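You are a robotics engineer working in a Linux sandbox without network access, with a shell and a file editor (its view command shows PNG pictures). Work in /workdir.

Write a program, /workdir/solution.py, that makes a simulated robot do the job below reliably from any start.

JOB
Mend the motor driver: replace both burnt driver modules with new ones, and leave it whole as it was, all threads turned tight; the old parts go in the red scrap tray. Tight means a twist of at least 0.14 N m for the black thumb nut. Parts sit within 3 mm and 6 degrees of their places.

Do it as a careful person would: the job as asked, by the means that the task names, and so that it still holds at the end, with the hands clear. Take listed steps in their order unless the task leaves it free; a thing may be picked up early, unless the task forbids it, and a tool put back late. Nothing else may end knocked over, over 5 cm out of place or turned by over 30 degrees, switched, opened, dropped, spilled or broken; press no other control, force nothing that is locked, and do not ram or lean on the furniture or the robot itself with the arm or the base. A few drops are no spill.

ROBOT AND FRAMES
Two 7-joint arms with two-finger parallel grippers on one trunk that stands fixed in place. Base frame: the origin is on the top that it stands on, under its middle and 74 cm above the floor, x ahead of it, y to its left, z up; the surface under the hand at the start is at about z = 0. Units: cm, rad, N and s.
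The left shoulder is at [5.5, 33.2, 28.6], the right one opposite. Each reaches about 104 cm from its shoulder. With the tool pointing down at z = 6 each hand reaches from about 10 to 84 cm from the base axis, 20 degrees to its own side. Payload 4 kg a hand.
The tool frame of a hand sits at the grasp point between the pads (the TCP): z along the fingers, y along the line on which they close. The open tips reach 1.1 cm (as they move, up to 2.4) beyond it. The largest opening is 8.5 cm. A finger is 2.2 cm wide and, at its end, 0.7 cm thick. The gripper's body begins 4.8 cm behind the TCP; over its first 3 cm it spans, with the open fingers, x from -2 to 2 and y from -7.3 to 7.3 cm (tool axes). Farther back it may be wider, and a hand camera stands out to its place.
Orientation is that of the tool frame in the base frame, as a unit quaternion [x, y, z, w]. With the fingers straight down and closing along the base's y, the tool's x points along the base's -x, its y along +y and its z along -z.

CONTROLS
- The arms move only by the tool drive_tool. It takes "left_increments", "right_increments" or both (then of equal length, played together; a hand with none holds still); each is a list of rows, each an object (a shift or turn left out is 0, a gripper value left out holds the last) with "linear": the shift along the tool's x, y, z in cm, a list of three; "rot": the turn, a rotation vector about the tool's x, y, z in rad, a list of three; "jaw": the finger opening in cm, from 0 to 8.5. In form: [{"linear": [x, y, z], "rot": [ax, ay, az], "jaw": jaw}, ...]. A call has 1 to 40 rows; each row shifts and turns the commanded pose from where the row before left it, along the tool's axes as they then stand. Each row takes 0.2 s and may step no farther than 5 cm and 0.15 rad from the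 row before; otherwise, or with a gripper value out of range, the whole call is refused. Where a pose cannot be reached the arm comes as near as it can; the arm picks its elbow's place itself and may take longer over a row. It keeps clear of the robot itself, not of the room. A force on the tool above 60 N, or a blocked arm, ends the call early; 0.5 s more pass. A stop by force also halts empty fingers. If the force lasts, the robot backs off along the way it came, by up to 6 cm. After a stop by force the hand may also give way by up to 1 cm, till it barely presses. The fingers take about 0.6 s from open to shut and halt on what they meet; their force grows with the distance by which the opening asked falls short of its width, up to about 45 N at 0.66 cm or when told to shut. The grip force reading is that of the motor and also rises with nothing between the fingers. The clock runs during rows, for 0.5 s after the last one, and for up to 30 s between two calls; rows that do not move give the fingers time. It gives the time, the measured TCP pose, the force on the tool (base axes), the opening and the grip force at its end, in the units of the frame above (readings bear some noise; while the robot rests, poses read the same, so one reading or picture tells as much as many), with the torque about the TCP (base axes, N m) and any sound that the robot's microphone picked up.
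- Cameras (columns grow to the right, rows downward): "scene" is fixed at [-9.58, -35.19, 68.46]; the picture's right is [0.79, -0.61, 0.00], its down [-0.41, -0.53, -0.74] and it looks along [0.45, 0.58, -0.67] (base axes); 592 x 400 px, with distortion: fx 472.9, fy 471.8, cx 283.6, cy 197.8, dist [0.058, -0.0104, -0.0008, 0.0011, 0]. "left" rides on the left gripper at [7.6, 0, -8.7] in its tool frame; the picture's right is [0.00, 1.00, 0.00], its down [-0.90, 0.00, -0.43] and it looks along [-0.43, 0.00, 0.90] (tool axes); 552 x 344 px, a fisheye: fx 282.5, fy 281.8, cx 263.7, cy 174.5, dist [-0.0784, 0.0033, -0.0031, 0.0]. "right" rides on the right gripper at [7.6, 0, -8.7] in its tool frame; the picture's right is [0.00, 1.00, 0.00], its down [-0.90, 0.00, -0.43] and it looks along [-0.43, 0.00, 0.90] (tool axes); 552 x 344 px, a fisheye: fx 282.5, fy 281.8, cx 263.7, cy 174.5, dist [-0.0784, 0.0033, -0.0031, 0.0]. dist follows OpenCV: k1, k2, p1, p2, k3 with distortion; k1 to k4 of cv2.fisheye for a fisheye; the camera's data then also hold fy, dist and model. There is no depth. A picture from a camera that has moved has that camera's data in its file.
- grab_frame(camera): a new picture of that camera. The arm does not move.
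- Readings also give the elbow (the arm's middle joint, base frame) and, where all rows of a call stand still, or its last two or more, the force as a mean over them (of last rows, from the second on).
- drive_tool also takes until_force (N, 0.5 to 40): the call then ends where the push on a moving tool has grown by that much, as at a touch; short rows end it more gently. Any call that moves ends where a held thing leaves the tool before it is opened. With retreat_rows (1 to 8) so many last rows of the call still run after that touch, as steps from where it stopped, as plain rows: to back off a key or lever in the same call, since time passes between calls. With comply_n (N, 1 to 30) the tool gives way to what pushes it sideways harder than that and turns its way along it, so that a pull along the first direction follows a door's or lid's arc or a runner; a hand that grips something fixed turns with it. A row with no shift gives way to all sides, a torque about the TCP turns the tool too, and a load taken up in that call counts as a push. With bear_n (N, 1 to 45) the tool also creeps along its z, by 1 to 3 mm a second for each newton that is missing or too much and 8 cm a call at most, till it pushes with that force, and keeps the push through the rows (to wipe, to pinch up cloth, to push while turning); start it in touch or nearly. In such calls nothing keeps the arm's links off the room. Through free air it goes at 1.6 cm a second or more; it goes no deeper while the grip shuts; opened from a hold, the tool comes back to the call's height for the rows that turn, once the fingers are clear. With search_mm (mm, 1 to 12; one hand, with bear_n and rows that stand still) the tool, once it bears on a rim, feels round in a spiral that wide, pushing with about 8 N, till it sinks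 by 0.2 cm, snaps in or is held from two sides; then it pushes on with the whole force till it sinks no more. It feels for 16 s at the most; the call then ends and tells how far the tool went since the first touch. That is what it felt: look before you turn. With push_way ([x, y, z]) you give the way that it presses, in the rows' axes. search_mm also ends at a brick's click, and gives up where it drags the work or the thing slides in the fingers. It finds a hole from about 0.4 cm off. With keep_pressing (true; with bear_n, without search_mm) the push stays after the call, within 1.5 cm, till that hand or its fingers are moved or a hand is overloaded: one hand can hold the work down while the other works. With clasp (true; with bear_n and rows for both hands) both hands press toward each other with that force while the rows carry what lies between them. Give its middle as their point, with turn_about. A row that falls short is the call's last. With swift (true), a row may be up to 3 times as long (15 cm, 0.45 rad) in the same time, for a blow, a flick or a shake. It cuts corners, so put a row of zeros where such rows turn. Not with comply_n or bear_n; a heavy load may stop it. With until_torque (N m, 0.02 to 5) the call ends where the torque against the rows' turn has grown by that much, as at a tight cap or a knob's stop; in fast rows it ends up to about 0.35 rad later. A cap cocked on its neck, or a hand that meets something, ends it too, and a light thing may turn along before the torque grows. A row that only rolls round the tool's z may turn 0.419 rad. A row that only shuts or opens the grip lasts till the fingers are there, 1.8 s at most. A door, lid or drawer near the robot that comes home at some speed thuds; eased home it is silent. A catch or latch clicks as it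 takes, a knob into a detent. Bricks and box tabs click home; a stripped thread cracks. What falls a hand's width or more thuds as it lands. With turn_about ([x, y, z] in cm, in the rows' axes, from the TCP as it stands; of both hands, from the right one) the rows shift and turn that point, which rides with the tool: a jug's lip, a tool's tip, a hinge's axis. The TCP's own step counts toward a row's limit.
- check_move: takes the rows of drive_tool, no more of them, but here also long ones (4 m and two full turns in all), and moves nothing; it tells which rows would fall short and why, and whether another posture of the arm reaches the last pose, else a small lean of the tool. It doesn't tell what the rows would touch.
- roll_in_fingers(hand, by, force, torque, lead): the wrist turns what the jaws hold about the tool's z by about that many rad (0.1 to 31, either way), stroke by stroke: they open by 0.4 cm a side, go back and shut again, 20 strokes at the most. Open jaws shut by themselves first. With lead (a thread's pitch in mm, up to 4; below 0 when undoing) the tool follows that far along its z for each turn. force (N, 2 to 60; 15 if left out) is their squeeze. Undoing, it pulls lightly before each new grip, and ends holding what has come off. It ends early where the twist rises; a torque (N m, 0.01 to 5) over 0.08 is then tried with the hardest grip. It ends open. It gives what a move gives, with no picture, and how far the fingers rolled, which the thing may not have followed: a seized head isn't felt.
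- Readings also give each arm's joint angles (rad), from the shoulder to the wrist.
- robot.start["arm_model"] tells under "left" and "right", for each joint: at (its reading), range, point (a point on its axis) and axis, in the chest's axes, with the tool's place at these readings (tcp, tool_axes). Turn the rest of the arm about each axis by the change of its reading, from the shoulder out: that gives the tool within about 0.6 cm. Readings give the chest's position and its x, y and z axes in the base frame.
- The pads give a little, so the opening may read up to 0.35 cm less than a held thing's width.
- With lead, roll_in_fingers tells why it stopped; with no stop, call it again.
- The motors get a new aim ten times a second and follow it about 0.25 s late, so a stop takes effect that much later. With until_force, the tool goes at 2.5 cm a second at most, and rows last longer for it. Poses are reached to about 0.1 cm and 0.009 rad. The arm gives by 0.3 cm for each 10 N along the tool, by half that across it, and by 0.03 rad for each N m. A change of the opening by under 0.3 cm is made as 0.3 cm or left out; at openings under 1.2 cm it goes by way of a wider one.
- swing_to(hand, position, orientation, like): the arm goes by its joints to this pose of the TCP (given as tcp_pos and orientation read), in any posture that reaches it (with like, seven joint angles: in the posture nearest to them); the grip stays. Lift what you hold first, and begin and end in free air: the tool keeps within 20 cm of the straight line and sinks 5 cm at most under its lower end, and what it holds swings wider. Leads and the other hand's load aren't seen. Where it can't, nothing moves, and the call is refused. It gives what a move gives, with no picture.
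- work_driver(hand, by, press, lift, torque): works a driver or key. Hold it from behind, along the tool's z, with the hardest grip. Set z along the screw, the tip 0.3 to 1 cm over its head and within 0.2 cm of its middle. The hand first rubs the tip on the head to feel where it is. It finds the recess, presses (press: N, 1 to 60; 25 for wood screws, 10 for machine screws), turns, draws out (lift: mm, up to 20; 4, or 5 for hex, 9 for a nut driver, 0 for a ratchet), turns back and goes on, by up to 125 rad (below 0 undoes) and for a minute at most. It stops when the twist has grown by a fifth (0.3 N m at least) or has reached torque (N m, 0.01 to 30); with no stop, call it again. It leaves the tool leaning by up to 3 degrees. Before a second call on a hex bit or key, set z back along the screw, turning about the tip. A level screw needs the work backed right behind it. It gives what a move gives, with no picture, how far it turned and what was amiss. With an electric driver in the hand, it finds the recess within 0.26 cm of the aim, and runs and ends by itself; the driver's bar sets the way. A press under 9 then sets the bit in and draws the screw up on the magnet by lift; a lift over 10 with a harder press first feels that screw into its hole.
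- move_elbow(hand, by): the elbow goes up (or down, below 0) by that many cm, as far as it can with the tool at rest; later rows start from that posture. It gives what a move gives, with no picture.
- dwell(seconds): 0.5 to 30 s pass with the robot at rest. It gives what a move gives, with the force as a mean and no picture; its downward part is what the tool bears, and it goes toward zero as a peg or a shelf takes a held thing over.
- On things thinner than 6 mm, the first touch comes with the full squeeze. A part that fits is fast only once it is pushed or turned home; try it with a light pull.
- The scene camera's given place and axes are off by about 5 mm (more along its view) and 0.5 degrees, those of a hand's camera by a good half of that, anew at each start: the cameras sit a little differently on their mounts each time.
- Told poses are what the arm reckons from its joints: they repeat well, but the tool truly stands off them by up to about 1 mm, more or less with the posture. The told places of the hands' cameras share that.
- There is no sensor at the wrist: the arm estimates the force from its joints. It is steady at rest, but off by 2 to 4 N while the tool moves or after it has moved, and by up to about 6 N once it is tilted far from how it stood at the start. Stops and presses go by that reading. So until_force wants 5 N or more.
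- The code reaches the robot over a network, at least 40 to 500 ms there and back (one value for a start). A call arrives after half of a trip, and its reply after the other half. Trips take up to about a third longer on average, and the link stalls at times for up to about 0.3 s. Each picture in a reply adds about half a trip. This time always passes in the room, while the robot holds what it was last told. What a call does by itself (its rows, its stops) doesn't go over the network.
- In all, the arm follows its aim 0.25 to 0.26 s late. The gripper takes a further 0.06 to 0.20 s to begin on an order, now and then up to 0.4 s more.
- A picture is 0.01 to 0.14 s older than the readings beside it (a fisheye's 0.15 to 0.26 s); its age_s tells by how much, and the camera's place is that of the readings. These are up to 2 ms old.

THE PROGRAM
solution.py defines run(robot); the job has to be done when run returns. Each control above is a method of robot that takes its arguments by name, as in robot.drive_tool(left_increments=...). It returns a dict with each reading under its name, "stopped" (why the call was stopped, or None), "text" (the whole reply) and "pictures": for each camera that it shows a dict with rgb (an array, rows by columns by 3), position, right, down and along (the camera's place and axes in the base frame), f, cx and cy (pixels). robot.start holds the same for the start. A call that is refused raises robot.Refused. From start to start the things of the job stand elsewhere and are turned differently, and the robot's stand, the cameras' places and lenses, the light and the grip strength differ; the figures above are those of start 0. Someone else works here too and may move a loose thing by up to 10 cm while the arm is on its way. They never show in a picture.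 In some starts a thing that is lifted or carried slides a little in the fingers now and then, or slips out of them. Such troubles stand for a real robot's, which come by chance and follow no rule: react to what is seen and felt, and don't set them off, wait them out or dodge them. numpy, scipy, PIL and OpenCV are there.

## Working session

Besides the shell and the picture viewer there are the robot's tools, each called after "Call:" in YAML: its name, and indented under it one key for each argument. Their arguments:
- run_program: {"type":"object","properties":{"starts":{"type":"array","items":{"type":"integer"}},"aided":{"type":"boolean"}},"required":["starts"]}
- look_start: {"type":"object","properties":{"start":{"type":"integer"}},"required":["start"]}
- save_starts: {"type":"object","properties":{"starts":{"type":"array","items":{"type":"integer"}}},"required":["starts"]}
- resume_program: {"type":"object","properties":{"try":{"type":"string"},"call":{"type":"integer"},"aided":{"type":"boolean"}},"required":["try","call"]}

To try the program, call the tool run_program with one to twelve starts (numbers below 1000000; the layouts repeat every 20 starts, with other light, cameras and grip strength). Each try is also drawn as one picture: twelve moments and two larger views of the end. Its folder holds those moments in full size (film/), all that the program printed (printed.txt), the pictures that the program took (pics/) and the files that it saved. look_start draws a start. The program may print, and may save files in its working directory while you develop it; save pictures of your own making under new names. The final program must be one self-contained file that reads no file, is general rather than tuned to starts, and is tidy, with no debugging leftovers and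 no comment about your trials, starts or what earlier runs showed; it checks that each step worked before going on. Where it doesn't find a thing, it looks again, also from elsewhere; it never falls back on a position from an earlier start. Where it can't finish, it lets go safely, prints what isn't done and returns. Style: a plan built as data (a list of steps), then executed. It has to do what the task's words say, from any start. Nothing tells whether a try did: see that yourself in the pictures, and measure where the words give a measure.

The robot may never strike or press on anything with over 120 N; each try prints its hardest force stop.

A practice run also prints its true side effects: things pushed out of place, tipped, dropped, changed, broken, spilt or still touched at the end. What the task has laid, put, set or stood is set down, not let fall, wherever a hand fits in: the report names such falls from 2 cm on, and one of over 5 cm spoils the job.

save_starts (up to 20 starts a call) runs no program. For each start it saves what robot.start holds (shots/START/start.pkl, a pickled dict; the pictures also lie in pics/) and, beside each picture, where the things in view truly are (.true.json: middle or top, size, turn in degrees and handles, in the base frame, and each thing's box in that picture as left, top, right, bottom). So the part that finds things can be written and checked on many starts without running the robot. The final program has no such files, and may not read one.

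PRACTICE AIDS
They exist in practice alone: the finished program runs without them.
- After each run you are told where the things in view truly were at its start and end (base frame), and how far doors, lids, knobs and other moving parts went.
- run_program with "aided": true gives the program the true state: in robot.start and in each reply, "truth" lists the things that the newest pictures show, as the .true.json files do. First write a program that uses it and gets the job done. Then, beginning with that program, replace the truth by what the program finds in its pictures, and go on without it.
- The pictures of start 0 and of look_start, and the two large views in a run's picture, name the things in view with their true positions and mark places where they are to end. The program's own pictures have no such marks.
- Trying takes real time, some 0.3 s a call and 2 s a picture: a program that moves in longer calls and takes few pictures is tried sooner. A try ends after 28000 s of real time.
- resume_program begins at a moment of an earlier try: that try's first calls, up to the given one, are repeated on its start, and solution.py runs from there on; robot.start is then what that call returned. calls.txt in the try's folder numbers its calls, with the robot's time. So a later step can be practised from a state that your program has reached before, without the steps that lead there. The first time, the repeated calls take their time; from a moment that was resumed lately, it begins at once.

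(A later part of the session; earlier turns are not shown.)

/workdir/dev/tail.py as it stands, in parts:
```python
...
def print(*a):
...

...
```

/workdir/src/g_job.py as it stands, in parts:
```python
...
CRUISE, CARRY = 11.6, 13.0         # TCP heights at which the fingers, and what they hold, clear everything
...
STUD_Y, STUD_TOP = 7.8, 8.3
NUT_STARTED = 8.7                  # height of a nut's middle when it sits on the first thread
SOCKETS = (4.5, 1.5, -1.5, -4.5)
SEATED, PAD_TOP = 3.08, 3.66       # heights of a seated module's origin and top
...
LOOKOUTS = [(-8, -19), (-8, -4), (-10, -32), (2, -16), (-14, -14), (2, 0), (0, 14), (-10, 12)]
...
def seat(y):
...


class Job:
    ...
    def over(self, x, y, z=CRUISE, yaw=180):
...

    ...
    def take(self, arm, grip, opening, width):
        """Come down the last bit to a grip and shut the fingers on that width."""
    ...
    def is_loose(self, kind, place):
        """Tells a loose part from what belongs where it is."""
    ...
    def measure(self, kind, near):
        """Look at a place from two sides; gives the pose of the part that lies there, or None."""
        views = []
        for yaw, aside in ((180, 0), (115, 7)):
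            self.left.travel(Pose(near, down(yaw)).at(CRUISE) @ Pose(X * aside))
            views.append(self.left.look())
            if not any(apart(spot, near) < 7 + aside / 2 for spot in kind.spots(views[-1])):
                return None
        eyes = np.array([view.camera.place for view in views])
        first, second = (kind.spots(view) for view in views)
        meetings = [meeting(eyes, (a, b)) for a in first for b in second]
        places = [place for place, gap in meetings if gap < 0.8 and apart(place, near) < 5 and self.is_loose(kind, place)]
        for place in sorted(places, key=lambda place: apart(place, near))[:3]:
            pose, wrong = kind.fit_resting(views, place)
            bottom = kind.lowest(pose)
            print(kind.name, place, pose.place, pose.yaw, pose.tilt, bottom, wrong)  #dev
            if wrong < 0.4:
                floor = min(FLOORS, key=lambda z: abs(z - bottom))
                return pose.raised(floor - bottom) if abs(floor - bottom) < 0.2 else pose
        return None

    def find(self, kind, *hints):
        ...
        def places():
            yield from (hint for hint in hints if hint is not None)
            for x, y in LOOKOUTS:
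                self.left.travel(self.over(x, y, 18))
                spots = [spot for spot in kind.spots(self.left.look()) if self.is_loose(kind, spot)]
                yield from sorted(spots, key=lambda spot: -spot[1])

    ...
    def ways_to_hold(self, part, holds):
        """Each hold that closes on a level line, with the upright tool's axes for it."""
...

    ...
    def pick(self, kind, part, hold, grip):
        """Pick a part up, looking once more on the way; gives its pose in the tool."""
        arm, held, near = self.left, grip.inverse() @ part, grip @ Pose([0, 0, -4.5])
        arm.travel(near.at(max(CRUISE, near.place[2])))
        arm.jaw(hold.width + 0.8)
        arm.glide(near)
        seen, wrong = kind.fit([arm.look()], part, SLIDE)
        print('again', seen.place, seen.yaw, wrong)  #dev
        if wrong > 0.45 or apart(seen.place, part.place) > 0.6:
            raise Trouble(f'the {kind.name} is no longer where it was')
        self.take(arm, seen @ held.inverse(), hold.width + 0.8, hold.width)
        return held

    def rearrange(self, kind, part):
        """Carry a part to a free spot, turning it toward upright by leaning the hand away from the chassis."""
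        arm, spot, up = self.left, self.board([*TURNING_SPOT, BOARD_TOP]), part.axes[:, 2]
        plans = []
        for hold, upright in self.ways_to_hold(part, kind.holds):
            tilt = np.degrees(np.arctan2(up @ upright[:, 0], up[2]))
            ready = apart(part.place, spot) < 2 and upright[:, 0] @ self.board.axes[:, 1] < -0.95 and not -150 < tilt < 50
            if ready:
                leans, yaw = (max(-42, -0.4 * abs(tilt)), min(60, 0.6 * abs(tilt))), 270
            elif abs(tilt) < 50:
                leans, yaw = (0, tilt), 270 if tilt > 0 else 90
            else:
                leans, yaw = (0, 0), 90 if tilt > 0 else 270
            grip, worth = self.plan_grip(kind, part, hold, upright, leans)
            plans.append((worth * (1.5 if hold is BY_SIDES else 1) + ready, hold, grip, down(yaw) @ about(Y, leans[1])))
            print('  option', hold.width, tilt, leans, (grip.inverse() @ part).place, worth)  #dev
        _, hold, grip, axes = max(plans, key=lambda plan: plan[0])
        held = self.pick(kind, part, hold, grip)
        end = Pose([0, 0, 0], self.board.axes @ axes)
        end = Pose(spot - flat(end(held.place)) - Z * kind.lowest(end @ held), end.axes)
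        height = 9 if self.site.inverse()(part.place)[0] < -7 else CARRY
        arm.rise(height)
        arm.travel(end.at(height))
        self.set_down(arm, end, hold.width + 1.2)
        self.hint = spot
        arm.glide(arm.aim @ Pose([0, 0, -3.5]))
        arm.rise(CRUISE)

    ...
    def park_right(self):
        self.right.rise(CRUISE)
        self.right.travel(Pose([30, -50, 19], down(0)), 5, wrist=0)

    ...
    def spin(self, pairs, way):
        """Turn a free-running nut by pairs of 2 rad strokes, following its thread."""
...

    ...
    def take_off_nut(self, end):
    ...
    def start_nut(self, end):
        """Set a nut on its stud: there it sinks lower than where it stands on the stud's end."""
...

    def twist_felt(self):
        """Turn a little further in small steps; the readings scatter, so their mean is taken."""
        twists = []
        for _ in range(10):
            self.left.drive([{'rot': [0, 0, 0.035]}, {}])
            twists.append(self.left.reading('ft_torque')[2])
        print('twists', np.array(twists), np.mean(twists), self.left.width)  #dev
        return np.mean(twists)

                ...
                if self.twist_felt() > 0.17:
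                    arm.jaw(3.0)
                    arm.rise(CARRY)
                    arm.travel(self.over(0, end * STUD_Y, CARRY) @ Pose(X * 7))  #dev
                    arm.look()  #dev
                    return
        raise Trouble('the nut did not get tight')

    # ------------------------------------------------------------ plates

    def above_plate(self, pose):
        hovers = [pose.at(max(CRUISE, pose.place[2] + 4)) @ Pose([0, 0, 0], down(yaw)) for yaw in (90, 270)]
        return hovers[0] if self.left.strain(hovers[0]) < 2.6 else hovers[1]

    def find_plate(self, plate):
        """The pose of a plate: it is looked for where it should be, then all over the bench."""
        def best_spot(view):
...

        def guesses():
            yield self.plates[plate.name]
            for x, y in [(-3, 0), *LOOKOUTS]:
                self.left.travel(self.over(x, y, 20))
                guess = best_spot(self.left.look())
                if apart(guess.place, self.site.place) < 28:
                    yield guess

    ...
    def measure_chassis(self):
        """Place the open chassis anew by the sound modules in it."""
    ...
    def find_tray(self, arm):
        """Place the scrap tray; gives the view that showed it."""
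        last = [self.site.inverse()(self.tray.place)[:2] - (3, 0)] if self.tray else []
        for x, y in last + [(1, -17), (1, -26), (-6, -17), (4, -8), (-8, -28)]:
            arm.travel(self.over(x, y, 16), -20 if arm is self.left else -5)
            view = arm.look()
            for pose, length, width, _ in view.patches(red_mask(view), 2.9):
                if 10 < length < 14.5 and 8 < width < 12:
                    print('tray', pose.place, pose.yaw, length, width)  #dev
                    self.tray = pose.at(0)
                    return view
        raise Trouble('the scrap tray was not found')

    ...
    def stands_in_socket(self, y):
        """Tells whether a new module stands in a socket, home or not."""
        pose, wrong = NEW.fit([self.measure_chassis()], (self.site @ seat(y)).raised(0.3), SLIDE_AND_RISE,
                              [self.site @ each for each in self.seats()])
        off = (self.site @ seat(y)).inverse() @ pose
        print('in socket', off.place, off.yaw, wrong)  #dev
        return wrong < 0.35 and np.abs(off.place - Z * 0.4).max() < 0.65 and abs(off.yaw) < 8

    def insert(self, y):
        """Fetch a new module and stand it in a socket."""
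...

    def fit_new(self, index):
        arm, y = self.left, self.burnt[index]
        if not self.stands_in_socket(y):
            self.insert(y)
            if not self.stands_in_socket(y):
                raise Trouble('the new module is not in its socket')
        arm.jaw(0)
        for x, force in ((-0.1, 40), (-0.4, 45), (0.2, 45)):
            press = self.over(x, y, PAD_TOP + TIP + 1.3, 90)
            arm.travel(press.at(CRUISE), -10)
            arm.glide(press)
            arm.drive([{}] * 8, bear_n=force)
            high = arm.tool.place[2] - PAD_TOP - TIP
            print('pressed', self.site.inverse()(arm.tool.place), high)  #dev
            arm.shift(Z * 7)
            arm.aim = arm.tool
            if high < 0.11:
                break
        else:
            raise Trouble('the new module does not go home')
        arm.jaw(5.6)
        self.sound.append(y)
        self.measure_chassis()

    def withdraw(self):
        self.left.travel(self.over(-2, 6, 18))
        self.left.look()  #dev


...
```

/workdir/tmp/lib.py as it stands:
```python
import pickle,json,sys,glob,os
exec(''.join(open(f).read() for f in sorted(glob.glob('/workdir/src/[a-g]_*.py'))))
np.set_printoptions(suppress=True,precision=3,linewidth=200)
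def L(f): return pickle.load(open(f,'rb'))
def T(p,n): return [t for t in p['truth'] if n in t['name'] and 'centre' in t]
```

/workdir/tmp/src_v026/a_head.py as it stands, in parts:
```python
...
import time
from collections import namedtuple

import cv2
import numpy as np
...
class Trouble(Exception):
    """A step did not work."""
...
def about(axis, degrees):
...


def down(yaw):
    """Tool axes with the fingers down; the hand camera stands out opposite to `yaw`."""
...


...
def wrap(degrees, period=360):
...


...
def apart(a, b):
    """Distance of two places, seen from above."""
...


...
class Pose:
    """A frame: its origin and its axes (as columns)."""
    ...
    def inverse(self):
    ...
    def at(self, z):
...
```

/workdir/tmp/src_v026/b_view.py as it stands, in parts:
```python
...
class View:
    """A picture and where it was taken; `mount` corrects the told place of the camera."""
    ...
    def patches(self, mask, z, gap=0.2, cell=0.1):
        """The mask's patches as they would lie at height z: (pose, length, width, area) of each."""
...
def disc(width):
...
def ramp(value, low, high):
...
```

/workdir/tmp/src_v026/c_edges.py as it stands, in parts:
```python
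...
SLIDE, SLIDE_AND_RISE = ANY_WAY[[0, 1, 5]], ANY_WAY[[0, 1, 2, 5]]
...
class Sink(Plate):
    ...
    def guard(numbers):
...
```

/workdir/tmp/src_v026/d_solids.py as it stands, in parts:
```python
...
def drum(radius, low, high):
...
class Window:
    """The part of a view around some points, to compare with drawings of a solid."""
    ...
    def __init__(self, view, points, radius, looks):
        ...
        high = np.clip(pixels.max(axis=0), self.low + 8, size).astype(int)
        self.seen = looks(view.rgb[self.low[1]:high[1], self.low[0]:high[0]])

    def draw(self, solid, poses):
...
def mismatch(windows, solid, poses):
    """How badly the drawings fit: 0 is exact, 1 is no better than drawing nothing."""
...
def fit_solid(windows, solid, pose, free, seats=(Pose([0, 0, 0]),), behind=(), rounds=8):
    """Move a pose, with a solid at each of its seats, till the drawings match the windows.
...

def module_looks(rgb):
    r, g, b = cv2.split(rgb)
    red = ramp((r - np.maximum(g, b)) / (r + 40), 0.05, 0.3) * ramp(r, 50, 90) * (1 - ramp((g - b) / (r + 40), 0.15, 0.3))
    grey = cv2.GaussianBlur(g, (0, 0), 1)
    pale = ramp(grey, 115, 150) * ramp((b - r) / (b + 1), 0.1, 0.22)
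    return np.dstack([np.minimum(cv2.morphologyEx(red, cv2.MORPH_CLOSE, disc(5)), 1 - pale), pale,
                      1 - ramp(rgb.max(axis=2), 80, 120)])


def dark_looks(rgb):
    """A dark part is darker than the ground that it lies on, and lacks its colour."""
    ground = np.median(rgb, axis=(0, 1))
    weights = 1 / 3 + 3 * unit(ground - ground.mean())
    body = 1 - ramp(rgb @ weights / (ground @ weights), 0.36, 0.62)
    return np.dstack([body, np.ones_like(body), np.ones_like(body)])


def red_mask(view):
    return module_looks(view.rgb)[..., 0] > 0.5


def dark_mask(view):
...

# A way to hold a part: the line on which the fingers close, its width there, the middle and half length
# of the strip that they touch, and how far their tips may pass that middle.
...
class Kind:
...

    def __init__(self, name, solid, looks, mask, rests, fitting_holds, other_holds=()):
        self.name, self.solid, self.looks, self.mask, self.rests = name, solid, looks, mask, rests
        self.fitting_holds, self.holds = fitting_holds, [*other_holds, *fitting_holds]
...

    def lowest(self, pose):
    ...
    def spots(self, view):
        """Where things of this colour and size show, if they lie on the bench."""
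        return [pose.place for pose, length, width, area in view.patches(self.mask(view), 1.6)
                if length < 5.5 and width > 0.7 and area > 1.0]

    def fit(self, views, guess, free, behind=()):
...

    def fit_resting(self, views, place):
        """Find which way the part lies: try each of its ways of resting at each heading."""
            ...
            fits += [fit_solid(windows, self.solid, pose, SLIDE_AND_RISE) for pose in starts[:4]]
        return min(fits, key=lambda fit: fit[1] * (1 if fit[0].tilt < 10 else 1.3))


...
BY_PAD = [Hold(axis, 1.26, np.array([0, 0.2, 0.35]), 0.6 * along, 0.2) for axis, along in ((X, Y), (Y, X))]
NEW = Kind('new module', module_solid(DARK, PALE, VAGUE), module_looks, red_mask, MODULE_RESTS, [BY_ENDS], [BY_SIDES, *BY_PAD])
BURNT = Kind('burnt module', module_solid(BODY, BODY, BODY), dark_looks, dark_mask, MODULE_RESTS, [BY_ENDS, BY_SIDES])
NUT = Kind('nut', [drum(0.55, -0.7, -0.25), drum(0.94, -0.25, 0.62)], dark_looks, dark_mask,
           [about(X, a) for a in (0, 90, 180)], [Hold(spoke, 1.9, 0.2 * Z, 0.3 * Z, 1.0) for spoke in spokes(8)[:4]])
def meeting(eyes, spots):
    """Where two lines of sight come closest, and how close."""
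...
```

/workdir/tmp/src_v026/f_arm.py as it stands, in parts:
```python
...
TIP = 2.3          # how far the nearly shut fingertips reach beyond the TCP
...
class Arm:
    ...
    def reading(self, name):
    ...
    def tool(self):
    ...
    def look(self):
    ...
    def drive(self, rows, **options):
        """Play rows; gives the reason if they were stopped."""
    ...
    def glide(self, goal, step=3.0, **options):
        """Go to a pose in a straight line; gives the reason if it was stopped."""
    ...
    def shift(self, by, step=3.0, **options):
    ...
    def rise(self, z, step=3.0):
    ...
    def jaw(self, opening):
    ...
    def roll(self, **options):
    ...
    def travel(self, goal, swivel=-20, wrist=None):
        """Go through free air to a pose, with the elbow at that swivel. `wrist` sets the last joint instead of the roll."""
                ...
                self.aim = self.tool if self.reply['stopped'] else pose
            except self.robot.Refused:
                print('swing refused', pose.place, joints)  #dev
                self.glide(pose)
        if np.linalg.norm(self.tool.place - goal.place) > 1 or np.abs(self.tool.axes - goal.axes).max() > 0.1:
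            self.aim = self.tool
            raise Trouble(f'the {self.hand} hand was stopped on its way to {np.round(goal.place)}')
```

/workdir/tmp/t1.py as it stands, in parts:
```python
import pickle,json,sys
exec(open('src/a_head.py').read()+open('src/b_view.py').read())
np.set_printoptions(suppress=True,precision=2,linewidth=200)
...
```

```bash
cd /workdir && python3 - <<'E'
import re
def sub(p,a,b,n=1):
    s=open(p).read(); assert s.count(a)>=1,(p,a); open(p,'w').write(s.replace(a,b) if n==0 else s.replace(a,b,n))
d='src/d_solids.py'
sub(d,"self.seen = looks(view.rgb[self.low[1]:high[1], self.low[0]:high[0]])","self.seen = looks(view.rgb)[self.low[1]:high[1], self.low[0]:high[0]]")
s=open(d).read()
a=s.index("def module_looks"); b=s.index("# A way to hold a part")
s=s[:a]+'''def module_looks(rgb):
    """How red, how pale blue and how dark each pixel is."""
    r, g, b = cv2.split(rgb)
    red = ramp((r - np.maximum(g, b)) / (r + 40), 0.05, 0.3) * ramp(r, 50, 90) * (1 - ramp((g - b) / (r + 40), 0.15, 0.3))
    pale = ramp(cv2.GaussianBlur(g, (0, 0), 1), 70, 100) * ramp((b - r) / (b + 1), 0.1, 0.22)
    return np.dstack([np.minimum(cv2.morphologyEx(red, cv2.MORPH_CLOSE, disc(5)), 1 - pale), pale,
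                      1 - ramp(rgb.max(axis=2), 80, 120)])


def black_looks(rgb):
    """A black part may shine, but it lacks the colour of the ground around it; on grey ground it is darker."""
    ground = cv2.medianBlur(rgb.astype(np.uint8), 101) + np.float32(1)
    hue = ground - ground.mean(axis=2, keepdims=True)
    rgb, colour = cv2.GaussianBlur(rgb, (0, 0), 0.8), (hue ** 2).sum(axis=2) + 1
    brightness, coloured = rgb.sum(axis=2) / ground.sum(axis=2), ramp(np.sqrt(colour) / ground.sum(axis=2), 0.05, 0.07)
    likeness = coloured * (rgb * hue).sum(axis=2) / colour + (1 - coloured) * (brightness - 0.05)
    body = (1 - ramp(likeness, 0.3, 0.6)) * (1 - ramp(brightness, 1.3, 1.5))
    return np.dstack([body, np.ones_like(body), np.ones_like(body)])


'''+s[b:]
s=s.replace("name, solid, looks, mask, rests, fitting_holds","name, solid, looks, rests, fitting_holds")
s=s.replace("self.name, self.solid, self.looks, self.mask, self.rests = name, solid, looks, mask, rests","self.name, self.solid, self.looks, self.rests = name, solid, looks, rests")
s=s.replace('''        return [pose.place for pose, length, width, area in view.patches(self.mask(view), 1.6)
                if length < 5.5 and width > 0.7 and area > 1.0]
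''','''        mask = cv2.morphologyEx(np.uint8(self.looks(view.rgb)[..., 0] > 0.5), cv2.MORPH_OPEN, disc(3))
        return [pose.place for pose, length, width, area in view.patches(mask, 1.6) if length < 5.5 and width > 0.7 and area > 1]
''')
s=s.replace("module_looks, red_mask,","module_looks,").replace("dark_looks, dark_mask,","black_looks,")
s=s.replace('''    def fit_resting(self, views, place):''','''    def fit_resting(self, views, place, again=True):''')
s=s.replace('''        return min(fits, key=lambda fit: fit[1] * (1 if fit[0].tilt < 10 else 1.3))
''','''        pose, wrong = min(fits, key=lambda fit: fit[1] * (1 if fit[0].tilt < 10 else 1.3))
        return self.fit_resting(views, pose.place, False) if again and 0.13 < wrong < 0.7 else (pose, wrong)
''')
open(d,'w').write(s)
sub('src/g_job.py',"view.patches(red_mask(view), 2.9)","view.patches(module_looks(view.rgb)[..., 0] > 0.5, 2.9)")
E
cat > tmp/t22.py <<'E'
exec(open('tmp/lib.py').read())
import re, time as tm
from multiprocessing import Pool
def cases():
    for run in sys.argv[2:]:
        fs=sorted(glob.glob(f'runs/{run}/p*.pkl'),key=lambda f:int(re.search(r'p(\d+)\.pkl',f)[1]))
        ps=[L(f) for f in fs]
        for (f,a),b in zip(zip(fs,ps),ps[1:]):
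            if abs(a['tcp'][2]-11.6)<0.2 and abs(b['tcp'][2]-11.6)<0.2 and abs(apart(a['tcp'],b['tcp'])-7)<0.4:
                for name,kind in (('red driver','NEW'),('thumb nut','NUT')):
                    ts=[t for t in T(a,name) if apart(t['centre'],a['tcp'])<2.5 and t['centre'][2]<2.6]
                    if ts and kind in sys.argv[1]: yield f,a,b,kind,ts[0]
def one(c):
    f,a,b,kind,t=c; kind=globals()[kind]; t0=tm.time()
    views=[View(p,p['mount']) for p in (a,b)]; near=a['tcp']
    eyes = np.array([view.camera.place for view in views])
    first, second = (kind.spots(view) for view in views)
    places = [place for place, gap in [meeting(eyes, (x, y)) for x in first for y in second] if gap < 0.8 and apart(place, near) < 5]
    if not places: return f'{f} NONE {len(first)} {len(second)}'
    place=min(places,key=lambda p:apart(p,near)); pose,wrong=kind.fit_resting(views,place)
    return f"{f} n={len(first)},{len(second)} {place-t['centre']} {pose.place-t['centre']} low {kind.lowest(pose):.2f} tilt {pose.tilt:.0f}/{t['tilt']} yaw {wrap(pose.yaw-t['yaw']):.0f} wrong {wrong:.3f} {tm.time()-t0:.1f}s"
with Pool(2) as P:
    for r in P.imap(one,cases()): print(r,flush=True)
E
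OMP_NUM_THREADS=1 python3 tmp/t22.py NEW,NUT $(cd runs; ls -d 026*)
```

```text
runs/026_start0/p050.pkl n=5,8 [-0.004 -0.081  0.292] [-0.035 -0.045  0.027] low 1.23 tilt 0/0 yaw -145 wrong 0.034 1.6s
runs/026_start0/p080.pkl n=5,7 [-0.063 -0.056  0.291] [-0.068 -0.053  0.043] low 1.24 tilt 0/0 yaw -147 wrong 0.044 1.4s
runs/026_start0/p192.pkl n=6,4 [0.017 0.023 0.344] [ 0.009 -0.     0.325] low 1.04 tilt 0/0 yaw 0 wrong 0.074 1.8s
runs/026_start0/p273.pkl n=2,1 [ 0.378 -0.129 -0.269] [ 0.012 -0.061 -0.25 ] low 0.00 tilt 180/180 yaw 1 wrong 0.076 2.0s
runs/026_start0/p294.pkl n=5,1 [ 0.026 -0.89  -0.297] [-0.014 -0.057 -0.351] low 0.90 tilt 180/180 yaw 0 wrong 0.043 3.6s
runs/026_start0/p342.pkl n=5,1 [ 0.028 -0.896 -0.226] [-0.015 -0.076 -0.315] low 0.94 tilt 180/180 yaw 0 wrong 0.049 3.7s
runs/026_start0/p364.pkl n=5,1 [ 0.395 -0.823  0.827] [-0.028 -0.06  -0.247] low 1.00 tilt 180/180 yaw 1 wrong 0.056 2.2s
runs/026_start0/p386.pkl n=4,1 [-0.459 -0.02  -1.467] [-0.052 -0.028 -0.345] low 0.90 tilt 180/180 yaw -0 wrong 0.055 2.0s
runs/026_start11/p052.pkl n=10,7 [-0.059  0.054  0.251] [-0.075  0.034  0.029] low 1.23 tilt 0/0 yaw -177 wrong 0.030 1.7s
runs/026_start11/p082.pkl n=6,10 [-0.011 -0.036  0.359] [-0.087 -0.016  0.022] low 1.22 tilt 0/0 yaw -166 wrong 0.045 1.5s
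runs/026_start11/p194.pkl n=4,2 [-0.014 -0.016  0.349] [-0.027 -0.009  0.292] low 0.01 tilt 0/0 yaw -1 wrong 0.064 2.0s
runs/026_start11/p214.pkl n=4,2 [-0.075 -0.011  0.332] [-0.036 -0.033  0.348] low 1.07 tilt 0/0 yaw -0 wrong 0.067 2.2s
runs/026_start11/p294.pkl n=1,1 [0.003 0.01  0.32 ] [-0.002  0.022  0.277] low 1.00 tilt 0/0 yaw 0 wrong 0.064 2.0s
runs/026_start11/p312.pkl n=1,1 [-0.008  0.013  0.296] [0.002 0.007 0.296] low 1.02 tilt 0/0 yaw 1 wrong 0.060 2.0s
runs/026_start11/p330.pkl n=1,1 [0.019 0.009 0.382] [0.005 0.019 0.344] low 1.06 tilt 0/0 yaw 0 wrong 0.059 1.8s
runs/026_start11/p414.pkl n=6,12 [-0.12  -0.023  0.269] [-0.079 -0.021  0.031] low 1.23 tilt 0/0 yaw -162 wrong 0.041 1.4s
runs/026_start11/p427.pkl n=8,11 [ 0.032 -0.057  0.414] [-0.05  -0.022  0.077] low 1.28 tilt 0/0 yaw -163 wrong 0.039 1.8s
runs/026_start11/p440.pkl n=8,12 [-0.083 -0.03   0.363] [-0.071 -0.017  0.076] low 1.28 tilt 0/0 yaw -179 wrong 0.039 1.6s
runs/026_start11/p506.pkl n=8,6 [-0.081  0.022  0.196] [-0.049  0.018  0.047] low 1.25 tilt 0/0 yaw -179 wrong 0.027 2.1s
runs/026_start11/p519.pkl n=8,7 [-0.073 -0.012  0.335] [-0.053 -0.004  0.062] low 1.26 tilt 0/0 yaw -140 wrong 0.026 1.5s
runs/026_start11/p532.pkl n=8,5 [-0.1   -0.009  0.238] [-0.049 -0.006  0.067] low 1.27 tilt 0/0 yaw -179 wrong 0.033 2.0s
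runs/026_start12/p050.pkl n=10,9 [0.004 0.082 0.325] [-0.031  0.068  0.075] low 1.28 tilt 0/0 yaw 174 wrong 0.037 1.4s
runs/026_start12/p132.pkl n=9,9 [0.037 0.047 0.474] [-0.027  0.094  0.11 ] low 1.31 tilt 0/0 yaw -144 wrong 0.049 1.3s
runs/026_start12/p198.pkl n=8,8 [-0.12   0.117  0.291] [-0.042  0.098  0.108] low 1.31 tilt 0/0 yaw -179 wrong 0.049 1.3s
runs/026_start12/p263.pkl n=9,10 [-0.033  0.054  0.471] [-0.021  0.092  0.135] low 1.33 tilt 0/0 yaw -165 wrong 0.054 1.7s
runs/026_start12/p325.pkl n=10,8 [-0.086  0.074  0.306] [-0.033  0.089  0.111] low 1.31 tilt 0/0 yaw -141 wrong 0.045 1.4s
runs/026_start16/p046.pkl n=13,10 [0.097 0.008 0.331] [0.082 0.035 0.033] low 1.23 tilt 0/0 yaw -143 wrong 0.040 1.3s
runs/026_start16/p076.pkl n=9,13 [ 0.089 -0.017  0.326] [ 0.047 -0.002  0.038] low 1.24 tilt 0/0 yaw 158 wrong 0.046 1.5s
runs/026_start16/p188.pkl n=6,2 [ 0.116 -0.067  0.297] [ 0.101 -0.052  0.225] low 0.94 tilt 0/0 yaw -0 wrong 0.103 2.1s
runs/026_start16/p269.pkl n=3,1 [ 0.535 -0.299 -0.293] [ 0.132 -0.112 -0.369] low -0.12 tilt 180/180 yaw -180 wrong 0.071 2.2s
runs/026_start16/p290.pkl n=5,1 [-0.324  0.871 -1.568] [ 0.087 -0.043 -0.32 ] low 0.93 tilt 180/180 yaw 0 wrong 0.051 3.6s
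runs/026_start16/p307.pkl n=4,1 [-0.348 -0.041 -1.567] [ 0.073 -0.035 -0.355] low 0.90 tilt 180/180 yaw -180 wrong 0.058 1.8s
runs/026_start16/p329.pkl n=5,1 [ 0.511 -0.863  0.777] [ 0.106 -0.076 -0.338] low 0.91 tilt 180/180 yaw -179 wrong 0.070 2.3s
runs/026_start16/p351.pkl n=5,1 [ 0.546 -0.854  0.817] [ 0.079 -0.036 -0.348] low 0.90 tilt 180/180 yaw -180 wrong 0.070 4.1s
runs/026_start17/p051.pkl n=8,10 [0.112 0.081 0.283] [0.125 0.046 0.145] low 1.34 tilt 0/0 yaw -165 wrong 0.039 1.4s
runs/026_start17/p081.pkl n=12,10 [0.039 0.041 0.289] [0.072 0.049 0.017] low 1.22 tilt 0/0 yaw 169 wrong 0.047 1.4s
runs/026_start17/p193.pkl n=4,3 [ 0.136 -0.022  0.367] [-0.112  0.001  0.214] low 0.01 tilt 42/42 yaw -0 wrong 0.109 2.1s
runs/026_start17/p216.pkl n=4,2 [0.075 0.    0.263] [ 0.098 -0.036  0.339] low 1.06 tilt 0/0 yaw -1 wrong 0.093 1.9s
runs/026_start17/p295.pkl n=1,2 [ 0.01  -0.104  0.226] [-0.209 -0.011  0.084] low -0.12 tilt 42/42 yaw -1 wrong 0.210 3.9s
runs/026_start17/p317.pkl n=4,2 [0.019 0.026 0.237] [ 0.064 -0.03   0.31 ] low 1.03 tilt 0/0 yaw -0 wrong 0.095 2.0s
runs/026_start17/p400.pkl n=10,10 [0.17  0.02  0.355] [0.105 0.059 0.078] low 1.28 tilt 0/0 yaw -157 wrong 0.056 1.4s
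runs/026_start17/p413.pkl n=10,9 [0.12  0.012 0.369] [0.112 0.052 0.111] low 1.31 tilt 0/0 yaw -99 wrong 0.048 1.4s
runs/026_start17/p426.pkl n=10,10 [0.114 0.037 0.384] [0.111 0.052 0.117] low 1.32 tilt 0/0 yaw -122 wrong 0.053 1.5s
runs/026_start17/p439.pkl n=10,12 [0.152 0.025 0.329] [0.106 0.049 0.087] low 1.29 tilt 0/0 yaw -176 wrong 0.048 1.3s
runs/026_start2/p044.pkl n=11,8 [-0.203  0.075  0.365] [-0.179  0.129  0.098] low 1.30 tilt 0/0 yaw -171 wrong 0.039 1.2s
runs/026_start2/p074.pkl n=6,14 [-0.213  0.094  0.321] [-0.162  0.052  0.129] low 1.33 tilt 0/0 yaw -155 wrong 0.045 1.3s
runs/026_start2/p150.pkl n=8,14 [-0.166  0.075  0.334] [-0.143  0.043  0.138] low 1.34 tilt 0/0 yaw -153 wrong 0.048 1.3s
runs/026_start2/p210.pkl n=2,2 [-0.096  0.201  0.312] [-0.101  0.16   0.307] low 1.03 tilt 0/0 yaw 1 wrong 0.074 1.9s
runs/026_start2/p228.pkl n=9,15 [-0.06   0.029  0.44 ] [-0.118  0.034  0.155] low 1.35 tilt 0/0 yaw -141 wrong 0.046 1.6s
runs/026_start2/p297.pkl n=9,14 [-0.186  0.078  0.329] [-0.135  0.037  0.132] low 1.33 tilt 0/0 yaw 160 wrong 0.042 1.6s
runs/026_start3/p047.pkl n=5,5 [-0.028 -0.031  0.374] [-0.05  -0.037  0.063] low 1.26 tilt 0/0 yaw 161 wrong 0.035 1.7s
runs/026_start3/p077.pkl n=6,6 [-0.126 -0.049  0.306] [-0.098 -0.041  0.068] low 1.27 tilt 0/0 yaw -174 wrong 0.051 1.3s
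runs/026_start3/p190.pkl n=4,2 [-0.053  0.097  0.285] [-0.021  0.082  0.318] low 1.04 tilt 0/0 yaw -0 wrong 0.065 1.9s
runs/026_start3/p273.pkl n=1,1 [-0.031  0.061  0.366] [-0.034  0.067  0.328] low 0.05 tilt 0/0 yaw 0 wrong 0.079 2.2s
runs/026_start3/p358.pkl n=4,8 [-0.073 -0.085  0.389] [-0.069 -0.07   0.145] low 1.34 tilt 0/0 yaw -129 wrong 0.057 1.4s
runs/026_start3/p371.pkl n=6,7 [-0.075 -0.065  0.353] [-0.079 -0.048  0.072] low 1.27 tilt 0/0 yaw -175 wrong 0.049 1.5s
runs/026_start3/p453.pkl n=7,3 [-0.102 -0.007  0.274] [-0.048 -0.024  0.049] low 1.25 tilt 0/0 yaw -125 wrong 0.034 1.5s
runs/026_start3/p466.pkl n=8,5 [-0.049 -0.018  0.324] [-0.052 -0.004  0.063] low 1.26 tilt 0/0 yaw -175 wrong 0.037 1.3s
runs/026_start3/p479.pkl n=9,5 [-0.094 -0.014  0.296] [-0.059 -0.005  0.056] low 1.26 tilt 0/0 yaw -143 wrong 0.037 1.5s
runs/026_start3/p492.pkl n=6,3 [-0.035 -0.035  0.347] [-0.032 -0.008  0.086] low 1.29 tilt 0/0 yaw -140 wrong 0.043 1.4s
runs/026_start9/p056.pkl n=7,9 [-0.029  0.039  0.303] [-0.008  0.049  0.097] low 1.30 tilt 0/0 yaw -142 wrong 0.044 1.5s
runs/026_start9/p086.pkl n=5,15 [-0.03  -0.047  0.304] [-0.001 -0.05   0.054] low 1.25 tilt 0/0 yaw 151 wrong 0.047 1.4s
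runs/026_start9/p196.pkl n=4,3 [ 0.023 -0.008  0.295] [ 0.049 -0.008  0.312] low 0.03 tilt 0/0 yaw 0 wrong 0.060 1.9s
```

```bash
cd /workdir && cat > tmp/t23.py <<'E'
exec(open('tmp/lib.py').read())
import re
for run in sys.argv[1:]:
    last=None;prev=None
    for l in open(f'runs/{run}/log.txt'):
        m=re.match(r'   (\d+) picture',l)
        if m: last=int(m[1])
        if l.startswith(('nut [','new module [')): prev=l
        if l.startswith('again'):
            kind=NUT if prev.startswith('nut') else NEW
            n=[float(x) for x in re.findall(r'-?\d+\.?\d*(?:e-?\d+)?',prev)]
            z=[float(x) for x in re.findall(r'-?\d+\.?\d*',l)][2]
            pose=Pose([n[3],n[4],z],about(Z,n[6])@about(X,n[7]))
            p=L(f'runs/{run}/p{last:03d}.pkl'); v=View(p,p['mount'])
            seen,wrong=kind.fit([v],pose,SLIDE)
            print(run,last,kind.name,round(n[7]),seen.place-pose.place,round(wrong,3))
E
python3 tmp/t23.py $(cd runs; ls -d 026*)
```

```text
026_start0 198 new module 0 [-0.065 -0.015  0.   ] 0.068
026_start0 279 new module 180 [0.006 0.009 0.   ] 0.101
026_start0 349 new module 180 [-0.     0.248  0.   ] 0.234
026_start0 371 new module 180 [0.008 0.301 0.   ] 0.205
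026_start0 393 new module 180 [0.022 0.199 0.   ] 0.195
026_start11 200 new module 0 [-0.041  0.012  0.   ] 0.101
026_start11 220 new module 0 [-0.041  0.017  0.   ] 0.071
026_start11 300 new module 0 [-0.043  0.005  0.   ] 0.273
026_start11 318 new module 0 [-0.059  0.045  0.   ] 0.28
026_start11 336 new module 0 [-0.038  0.004  0.   ] 0.177
026_start11 420 nut 0 [-0.077 -0.064  0.   ] 0.16
026_start11 433 nut 0 [-0.096 -0.036  0.   ] 0.158
026_start11 446 nut 0 [-0.076 -0.004  0.   ] 0.113
026_start11 512 nut 0 [-0.065 -0.07   0.   ] 0.138
026_start11 525 nut 0 [-0.076 -0.037  0.   ] 0.13
026_start11 538 nut 0 [-0.091  0.002  0.   ] 0.12
026_start16 194 new module 0 [ 0.002 -0.012  0.   ] 0.081
026_start16 275 new module 180 [-0.002  0.008  0.   ] 0.076
026_start16 297 new module 180 [0.142 0.675 0.   ] 0.184
026_start16 314 new module 180 [0.024 0.093 0.   ] 0.242
026_start16 336 new module 180 [0.019 0.1   0.   ] 0.247
026_start16 358 new module 180 [0.012 0.066 0.   ] 0.204
026_start17 199 new module 42 [-0.309 -0.003  0.   ] 2.328
026_start17 222 new module 0 [-0.062  0.009  0.   ] 0.087
026_start17 301 new module 42 [-0.003 -0.004  0.   ] 0.347
026_start17 323 new module 0 [-0.047 -0.027  0.   ] 0.091
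026_start17 406 nut 0 [-0.143 -0.041  0.   ] 0.154
026_start17 419 nut 0 [-0.068 -0.134  0.   ] 0.158
026_start17 432 nut 0 [-0.134 -0.042  0.   ] 0.166
026_start3 196 new module 0 [-0.036 -0.023  0.   ] 0.078
026_start3 279 new module 0 [-0.032 -0.011  0.   ] 0.064
026_start3 364 nut 0 [-0.105 -0.065  0.   ] 0.14
026_start3 377 nut 0 [-0.057 -0.088  0.   ] 0.148
026_start3 459 nut 0 [-0.073 -0.012  0.   ] 0.131
026_start3 472 nut 0 [-0.076 -0.061  0.   ] 0.126
026_start3 485 nut 0 [-0.1   -0.062  0.   ] 0.116
026_start3 498 nut 0 [-0.082 -0.078  0.   ] 0.146
026_start9 202 new module 0 [-0.041 -0.038  0.   ] 0.072
```

```bash
cd /workdir && grep -h 'bear_n.: 4' runs/026*/log.txt | cut -c1-200 | head -14; python3 - <<'E'
def sub(p,a,b):
    s=open(p).read(); assert s.count(a)==1,(p,a,s.count(a)); open(p,'w').write(s.replace(a,b))
def between(p,a,b,new):
    s=open(p).read(); i=s.index(a); j=s.index(b,i); open(p,'w').write(s[:i]+new+s[j:])
g='src/g_job.py'
sub('src/d_solids.py',"[drum(0.55, -0.7, -0.25), drum(0.94, -0.25, 0.62)]","[drum(0.55, -0.7, -0.2), drum(0.94, -0.2, 0.7)]")
sub('src/f_arm.py',"""            except self.robot.Refused:
                print('swing refused', pose.place, joints)  #dev
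""","""            except self.robot.Refused:
                print('swing refused', pose.place, joints, __import__('sys').exc_info()[1])  #dev
""")
sub('src/f_arm.py',"""            raise Trouble(f'the {self.hand} hand was stopped on its way to {np.round(goal.place)}')
""","""            raise Trouble(f'the {self.hand} hand was stopped on its way to {np.round(goal.place)}')

    def views(self, stations):
        \"\"\"Look from one station after the other, leaving out those that the empty hand does not get to.\"\"\"
        for station in stations:
            try:
                self.travel(station)
            except Trouble:
                continue
            yield self.look()
""")
between(g,"        views = []\n        for yaw, aside","        meetings =",'''        side, views, spots = np.sign(near[1] - self.site.place[1]), [], []
        stations = [Pose(near, down(180 - 65 * way)).at(CRUISE) @ Pose(X * 7 * abs(way)) for way in (0, side, -side)]
        for view in islice(self.left.views(stations), 2):
            views.append(view)
            spots.append([spot for spot in kind.spots(view) if apart(spot, near) < 10])
            if not spots[-1]:
                return None
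        if len(views) < 2:
            return None
''')
sub(g,"        meetings = [meeting(eyes, (a, b)) for a in first for b in second]\n","        meetings = [meeting(np.array([view.camera.place for view in views]), pair) for pair in product(*spots)]\n")
sub('src/a_head.py',"from collections import namedtuple\n","from collections import namedtuple\nfrom itertools import islice, product\n")
sub(g,'''            for x, y in LOOKOUTS:
                self.left.travel(self.over(x, y, 18))
                spots = [spot for spot in kind.spots(self.left.look()) if self.is_loose(kind, spot)]
''','''            for view in self.left.views(self.over(x, y, 18) for x, y in LOOKOUTS):
                spots = [spot for spot in kind.spots(view) if self.is_loose(kind, spot)]
''')
sub(g,'''            for x, y in [(-3, 0), *LOOKOUTS]:
                self.left.travel(self.over(x, y, 20))
                guess = best_spot(self.left.look())
''','''            for view in self.left.views(self.over(x, y, 20) for x, y in [(-3, 0), *LOOKOUTS]):
                guess = best_spot(view)
''')
sub(g,"if wrong > 0.45 or apart","if wrong > 0.6 or apart")
sub(g,"""        for hold, upright in self.ways_to_hold(part, kind.holds):
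            tilt =""","""        for hold, upright in self.ways_to_hold(part, [hold for hold in kind.holds if part.tilt < 50 or hold.depth > 0.5]):
            tilt =""")
sub(g,"down(0)), 5, wrist=0)","down(0)), 20, wrist=0)")
between(g,"    def twist_felt","    # ------------------------------------------------------------ plates",'''    def holds_fast(self):
        """Turn on with the hardest grip till a twist of about twice the one needed is felt, or slips the fingers."""
        arm, twists, narrowest = self.left, [], np.inf
        arm.jaw(0)
        for _ in range(16):
            narrowest = min(narrowest, arm.width)
            arm.drive([{'rot': [0, 0, 0.08]}, {}])
            twists.append(arm.reading('ft_torque')[2])
            print('  twist', twists[-1], arm.width)  #dev
            if sum(twists[-5:]) / 5 > 0.27 or arm.width > narrowest + 0.07:
                return True
        return False

    def tighten(self, end):
        arm = self.left
        for _ in range(5):
            if 'twist' in arm.roll(by=12, force=30, lead=0.8, torque=0.22):
                arm.travel(self.over(0, end * STUD_Y, 10.1, 270), -30, wrist=-0.5)
                if self.holds_fast():
                    arm.jaw(3.0)
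                    return
        raise Trouble('the nut does not get tight')

    def is_down(self):
        """Feel for the top of the nut under the hand: it must sit on the guard."""
        arm = self.left
        arm.rise(NUT_DOWN + 0.7 + TIP + 0.9)
        arm.jaw(0)
        arm.shift(-Z * 1.5, 0.15, until_force=6)
        high = arm.tool.place[2] - TIP - 0.7 - NUT_DOWN
        print('nut top', high)  #dev
        arm.rise(CARRY)
        return abs(high) < 0.22

    def put_on_nut(self, end):
        arm = self.left
        if end in self.nuts:
            self.start_nut(end)
            if 'twist' not in arm.roll(by=5, force=30, lead=0.8, torque=0.2):
                arm.travel(Pose(arm.tool.place, down(270)), -45, wrist=-0.8)
                self.spin(7, 1)
        else:
            arm.travel(self.over(0, end * STUD_Y, CARRY, 270), -45, wrist=-0.8)
            self.nuts[end] = self.site([0, end * STUD_Y, NUT_STARTED])
            self.take(arm, arm.aim.at(10.15), 3.0, 1.95)
            del self.nuts[end]
            arm.jaw(2.7)
        self.tighten(end)
        if not self.is_down():
            self.take_off_nut(end)
            raise Trouble('the nut jammed before it was down')

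''')
sub(g,"NUT_STARTED = 8.7                  # height of a nut's middle when it sits on the first thread","NUT_STARTED, NUT_DOWN = 8.7, 8.2   # heights of a nut's middle on the first thread, and on the guard")
sub(g,"np.abs(off.place - Z * 0.4).max() < 0.65","apart(off.place, 0 * X) < 0.5 and -0.5 < off.place[2] < 1.4")
between(g,"    def fit_new","    def withdraw",'''    def press_home(self, y):
        """Press on a module's pad with the shut fingers; tells whether it sank to its seat."""
        arm = self.left
        arm.jaw(0)
        for x, force in ((-0.1, 40), (-0.4, 45), (0.2, 45)):
            press = self.over(x, y, PAD_TOP + TIP + 1.3, 90)
            arm.travel(press.at(CRUISE), -10)
            arm.glide(press)
            arm.drive([{}] * 8, bear_n=force)
            high = arm.tool.place[2] - PAD_TOP - TIP
            print('pressed', self.site.inverse()(arm.tool.place), high, arm.reply.get('heard'))  #dev
            arm.shift(Z * 7)
            arm.aim = arm.tool
            if high < 0.11:
                break
        arm.jaw(5.6)
        return high < 0.11

    def fit_new(self, index):
        y = self.burnt[index]
        if not (self.stands_in_socket(y) and self.press_home(y)):
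            self.insert(y)
            if not (self.stands_in_socket(y) and self.press_home(y)):
                raise Trouble('the new module is not home in its socket')
        self.sound.append(y)
        self.measure_chassis()

''')
E
OMP_NUM_THREADS=1 python3 tmp/t22.py NUT 026_start17 026_start3 026_start2 | cut -c1-160;  python3 tmp/t23.py 026_start17 026_start3 | grep nut
```

```text
   217 l drive 8 rows  {'bear_n': 40} -> [33.43, 18.54, 5.99] F [-6.4, 2.1, 41.6] w 0.0 q7 1.47 el [21. 21. 66.] t 622.4 snap  
   238 l drive 8 rows  {'bear_n': 40} -> [33.46, 13.5, 6.0] F [-7.4, 4.8, 39.8] w 0.0 q7 1.30 el [20. 18. 65.] t 619.8 snap  
   355 l drive 8 rows  {'bear_n': 40} -> [33.47, 7.4, 5.99] F [-7.4, 7.7, 40.2] w 0.0 q7 1.10 el [20. 15. 64.] t 832.7 snap  
   213 l drive 8 rows  {'bear_n': 40} -> [33.59, 13.54, 6.03] F [-7.3, 5.0, 40.0] w 0.0 q7 1.31 el [20. 18. 65.] t 616.6 snap  
   240 l drive 8 rows  {'bear_n': 40} -> [33.59, 18.42, 6.01] F [-4.3, 2.1, 40.4] w 0.0 q7 1.46 el [21. 20. 66.] t 647.9 snap  
   341 l drive 8 rows  {'bear_n': 40} -> [33.6, 12.57, 6.01] F [-6.0, 2.9, 41.3] w 0.0 q7 1.26 el [20. 18. 65.] t 856.0 snap  
   215 l drive 8 rows  {'bear_n': 40} -> [28.54, 18.44, 5.96] F [-5.1, 2.6, 39.3] w 0.0 q7 1.50 el [18. 20. 67.] t 589.1 snap  
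   299 l drive 8 rows  {'bear_n': 40} -> [28.57, 12.45, 5.99] F [-3.9, 3.1, 41.0] w 0.0 q7 1.25 el [17. 17. 66.] t 756.5 snap  
   221 l drive 8 rows  {'bear_n': 40} -> [28.4, 3.49, 5.94] F [-5.6, 6.5, 41.4] w 0.0 q7 0.93 el [16. 13. 64.] t 548.1 snap  
runs/026_start17/p051.pkl n=8,10 [0.112 0.081 0.283] [0.128 0.044 0.085] low 1.29 tilt 0/0 yaw -119 wrong 0.044 1.2s
runs/026_start17/p081.pkl n=12,10 [0.039 0.041 0.289] [ 0.076  0.049 -0.041] low 1.16 tilt 0/0 yaw -155 wrong 0.052 1.4s
runs/026_start17/p400.pkl n=10,10 [0.17  0.02  0.355] [0.103 0.054 0.016] low 1.22 tilt 0/0 yaw 166 wrong 0.062 1.3s
runs/026_start17/p413.pkl n=10,9 [0.12  0.012 0.369] [0.108 0.052 0.032] low 1.23 tilt 0/0 yaw -138 wrong 0.055 1.4s
runs/026_start17/p426.pkl n=10,10 [0.114 0.037 0.384] [0.117 0.052 0.05 ] low 1.25 tilt 0/0 yaw -174 wrong 0.057 1.4s
runs/026_start17/p439.pkl n=10,12 [0.152 0.025 0.329] [0.103 0.051 0.018] low 1.22 tilt 0/0 yaw -139 wrong 0.054 1.4s
runs/026_start3/p047.pkl n=5,5 [-0.028 -0.031  0.374] [-0.056 -0.03  -0.023] low 1.18 tilt 0/0 yaw -162 wrong 0.039 1.5s
runs/026_start3/p077.pkl n=6,6 [-0.126 -0.049  0.306] [-0.098 -0.043  0.005] low 1.21 tilt 0/0 yaw -155 wrong 0.056 1.5s
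runs/026_start3/p358.pkl n=4,8 [-0.073 -0.085  0.389] [-0.177 -0.057  0.391] low 1.35 tilt 90/0 yaw -103 wrong 0.047 1.5s
runs/026_start3/p371.pkl n=6,7 [-0.075 -0.065  0.353] [-0.081 -0.051  0.001] low 1.20 tilt 0/0 yaw -164 wrong 0.055 1.3s
runs/026_start3/p453.pkl n=7,3 [-0.102 -0.007  0.274] [-0.046 -0.024 -0.02 ] low 1.18 tilt 0/0 yaw -178 wrong 0.039 1.4s
runs/026_start3/p466.pkl n=8,5 [-0.049 -0.018  0.324] [-0.06  -0.002 -0.014] low 1.19 tilt 0/0 yaw -137 wrong 0.042 1.4s
runs/026_start3/p479.pkl n=9,5 [-0.094 -0.014  0.296] [-0.062 -0.009 -0.016] low 1.18 tilt 0/0 yaw 177 wrong 0.042 1.5s
runs/026_start3/p492.pkl n=6,3 [-0.035 -0.035  0.347] [-0.041 -0.002 -0.001] low 1.20 tilt 0/0 yaw -136 wrong 0.048 1.4s
runs/026_start2/p044.pkl n=11,8 [-0.203  0.075  0.365] [-0.173  0.126  0.037] low 1.24 tilt 0/0 yaw -133 wrong 0.044 1.3s
runs/026_start2/p074.pkl n=6,14 [-0.213  0.094  0.321] [-0.165  0.056  0.05 ] low 1.25 tilt 0/0 yaw -167 wrong 0.050 1.4s
runs/026_start2/p150.pkl n=8,14 [-0.166  0.075  0.334] [-0.252  0.066  0.376] low 1.34 tilt 90/0 yaw -106 wrong 0.041 1.3s
runs/026_start2/p228.pkl n=9,15 [-0.06   0.029  0.44 ] [-0.119  0.039  0.069] low 1.27 tilt 0/0 yaw -118 wrong 0.052 1.2s
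runs/026_start2/p297.pkl n=9,14 [-0.186  0.078  0.329] [-0.125  0.038  0.081] low 1.28 tilt 0/0 yaw -166 wrong 0.046 1.3s
026_start17 406 nut 0 [-0.112 -0.031  0.   ] 0.166
026_start17 419 nut 0 [-0.045 -0.105  0.   ] 0.171
026_start17 432 nut 0 [-0.105 -0.025  0.   ] 0.177
026_start3 364 nut 0 [-0.069 -0.041  0.   ] 0.152
026_start3 377 nut 0 [-0.042 -0.055  0.   ] 0.159
026_start3 459 nut 0 [-0.037  0.001  0.   ] 0.142
026_start3 472 nut 0 [-0.042 -0.046  0.   ] 0.134
026_start3 485 nut 0 [-0.071 -0.035  0.   ] 0.125
026_start3 498 nut 0 [-0.055 -0.057  0.   ] 0.154
```

```bash
cd /workdir && cat > tmp/t24.py <<'E'
exec(open('tmp/lib.py').read())
from scipy.optimize import minimize
import re
fs=['026_start17/p051','026_start17/p400','026_start3/p358','026_start3/p047','026_start2/p150','026_start2/p044','026_start12/p132','026_start11/p414','026_start9/p086','026_start0/p050','026_start16/p076']
cases=[]
for f in fs:
    d,n=f.split('/p'); nxt=min(int(re.search(r'p(\d+)\.pkl',g)[1]) for g in glob.glob(f'runs/{d}/p*.pkl') if int(re.search(r'p(\d+)\.pkl',g)[1])>int(n))
    ps=[L(f'runs/{f}.pkl'),L(f'runs/{d}/p{nxt:03d}.pkl')]
    t=min(T(ps[0],'thumb nut'),key=lambda t:apart(t['centre'],ps[0]['tcp']))
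    views=[View(p,p['mount']) for p in ps]; ws=[Window(v,t['centre'],2.4,black_looks) for v in views]
    pose,_=fit_solid(ws,NUT.solid,Pose(t['centre']),SLIDE); cases.append((ws,pose))
def cost(x):
    solid=[drum(x[0],-0.7,x[1]),drum(x[2],x[1],x[3])]
    return np.mean([mismatch(ws,solid,[p]) for ws,p in cases])
r=minimize(cost,[0.55,-0.2,0.94,0.7],method='Nelder-Mead',options=dict(initial_simplex=np.array([0.55,-0.2,0.94,0.7])+np.vstack([np.zeros(4),0.1*np.eye(4)]),maxfev=80))
print(r.x,r.fun,cost([0.55,-0.2,0.94,0.7]))
x=r.x; solid=[drum(x[0],-0.7,x[1]),drum(x[2],x[1],x[3])]
ims=[]
for ws,p in cases[:6]:
    for w in ws:
        im=np.dstack([w.seen[...,0],w.draw(solid,[p])[...,0],w.draw(solid,[p])[...,0]]); ims.append(cv2.resize(im,(200,200),interpolation=cv2.INTER_NEAREST))
cv2.imwrite('tmp/m.png',(np.vstack([np.hstack(ims[0::2]),np.hstack(ims[1::2])])*255)[...,::-1])
for ws,p in cases:
    print([round(min(fit_solid(ws,solid,Pose(p.place,about(Z,y)@rest),SLIDE_AND_RISE)[1] for y in (range(0,360,40) if k==1 else [0])),3) for k,rest in enumerate(NUT.rests)])
E
python3 tmp/t24.py
```

```text
[0.494 0.028 0.933 0.599] 0.019236416402052335 0.05149159385528153
[np.float64(0.013), np.float64(0.105), np.float64(0.024)]
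[np.float64(0.019), np.float64(0.095), np.float64(0.031)]
[np.float64(0.012), np.float64(0.098), np.float64(0.024)]
[np.float64(0.022), np.float64(0.113), np.float64(0.031)]
[np.float64(0.009), np.float64(0.089), np.float64(0.018)]
[np.float64(0.019), np.float64(0.099), np.float64(0.029)]
[np.float64(0.02), np.float64(0.106), np.float64(0.03)]
[np.float64(0.015), np.float64(0.105), np.float64(0.027)]
[np.float64(0.012), np.float64(0.102), np.float64(0.021)]
[np.float64(0.023), np.float64(0.109), np.float64(0.036)]
[np.float64(0.016), np.float64(0.104), np.float64(0.024)][ WARN:0@3.222] global loadsave.cpp:1063 imwrite_ Unsupported depth image for selected encoder is fallbacked to CV_8U.
```

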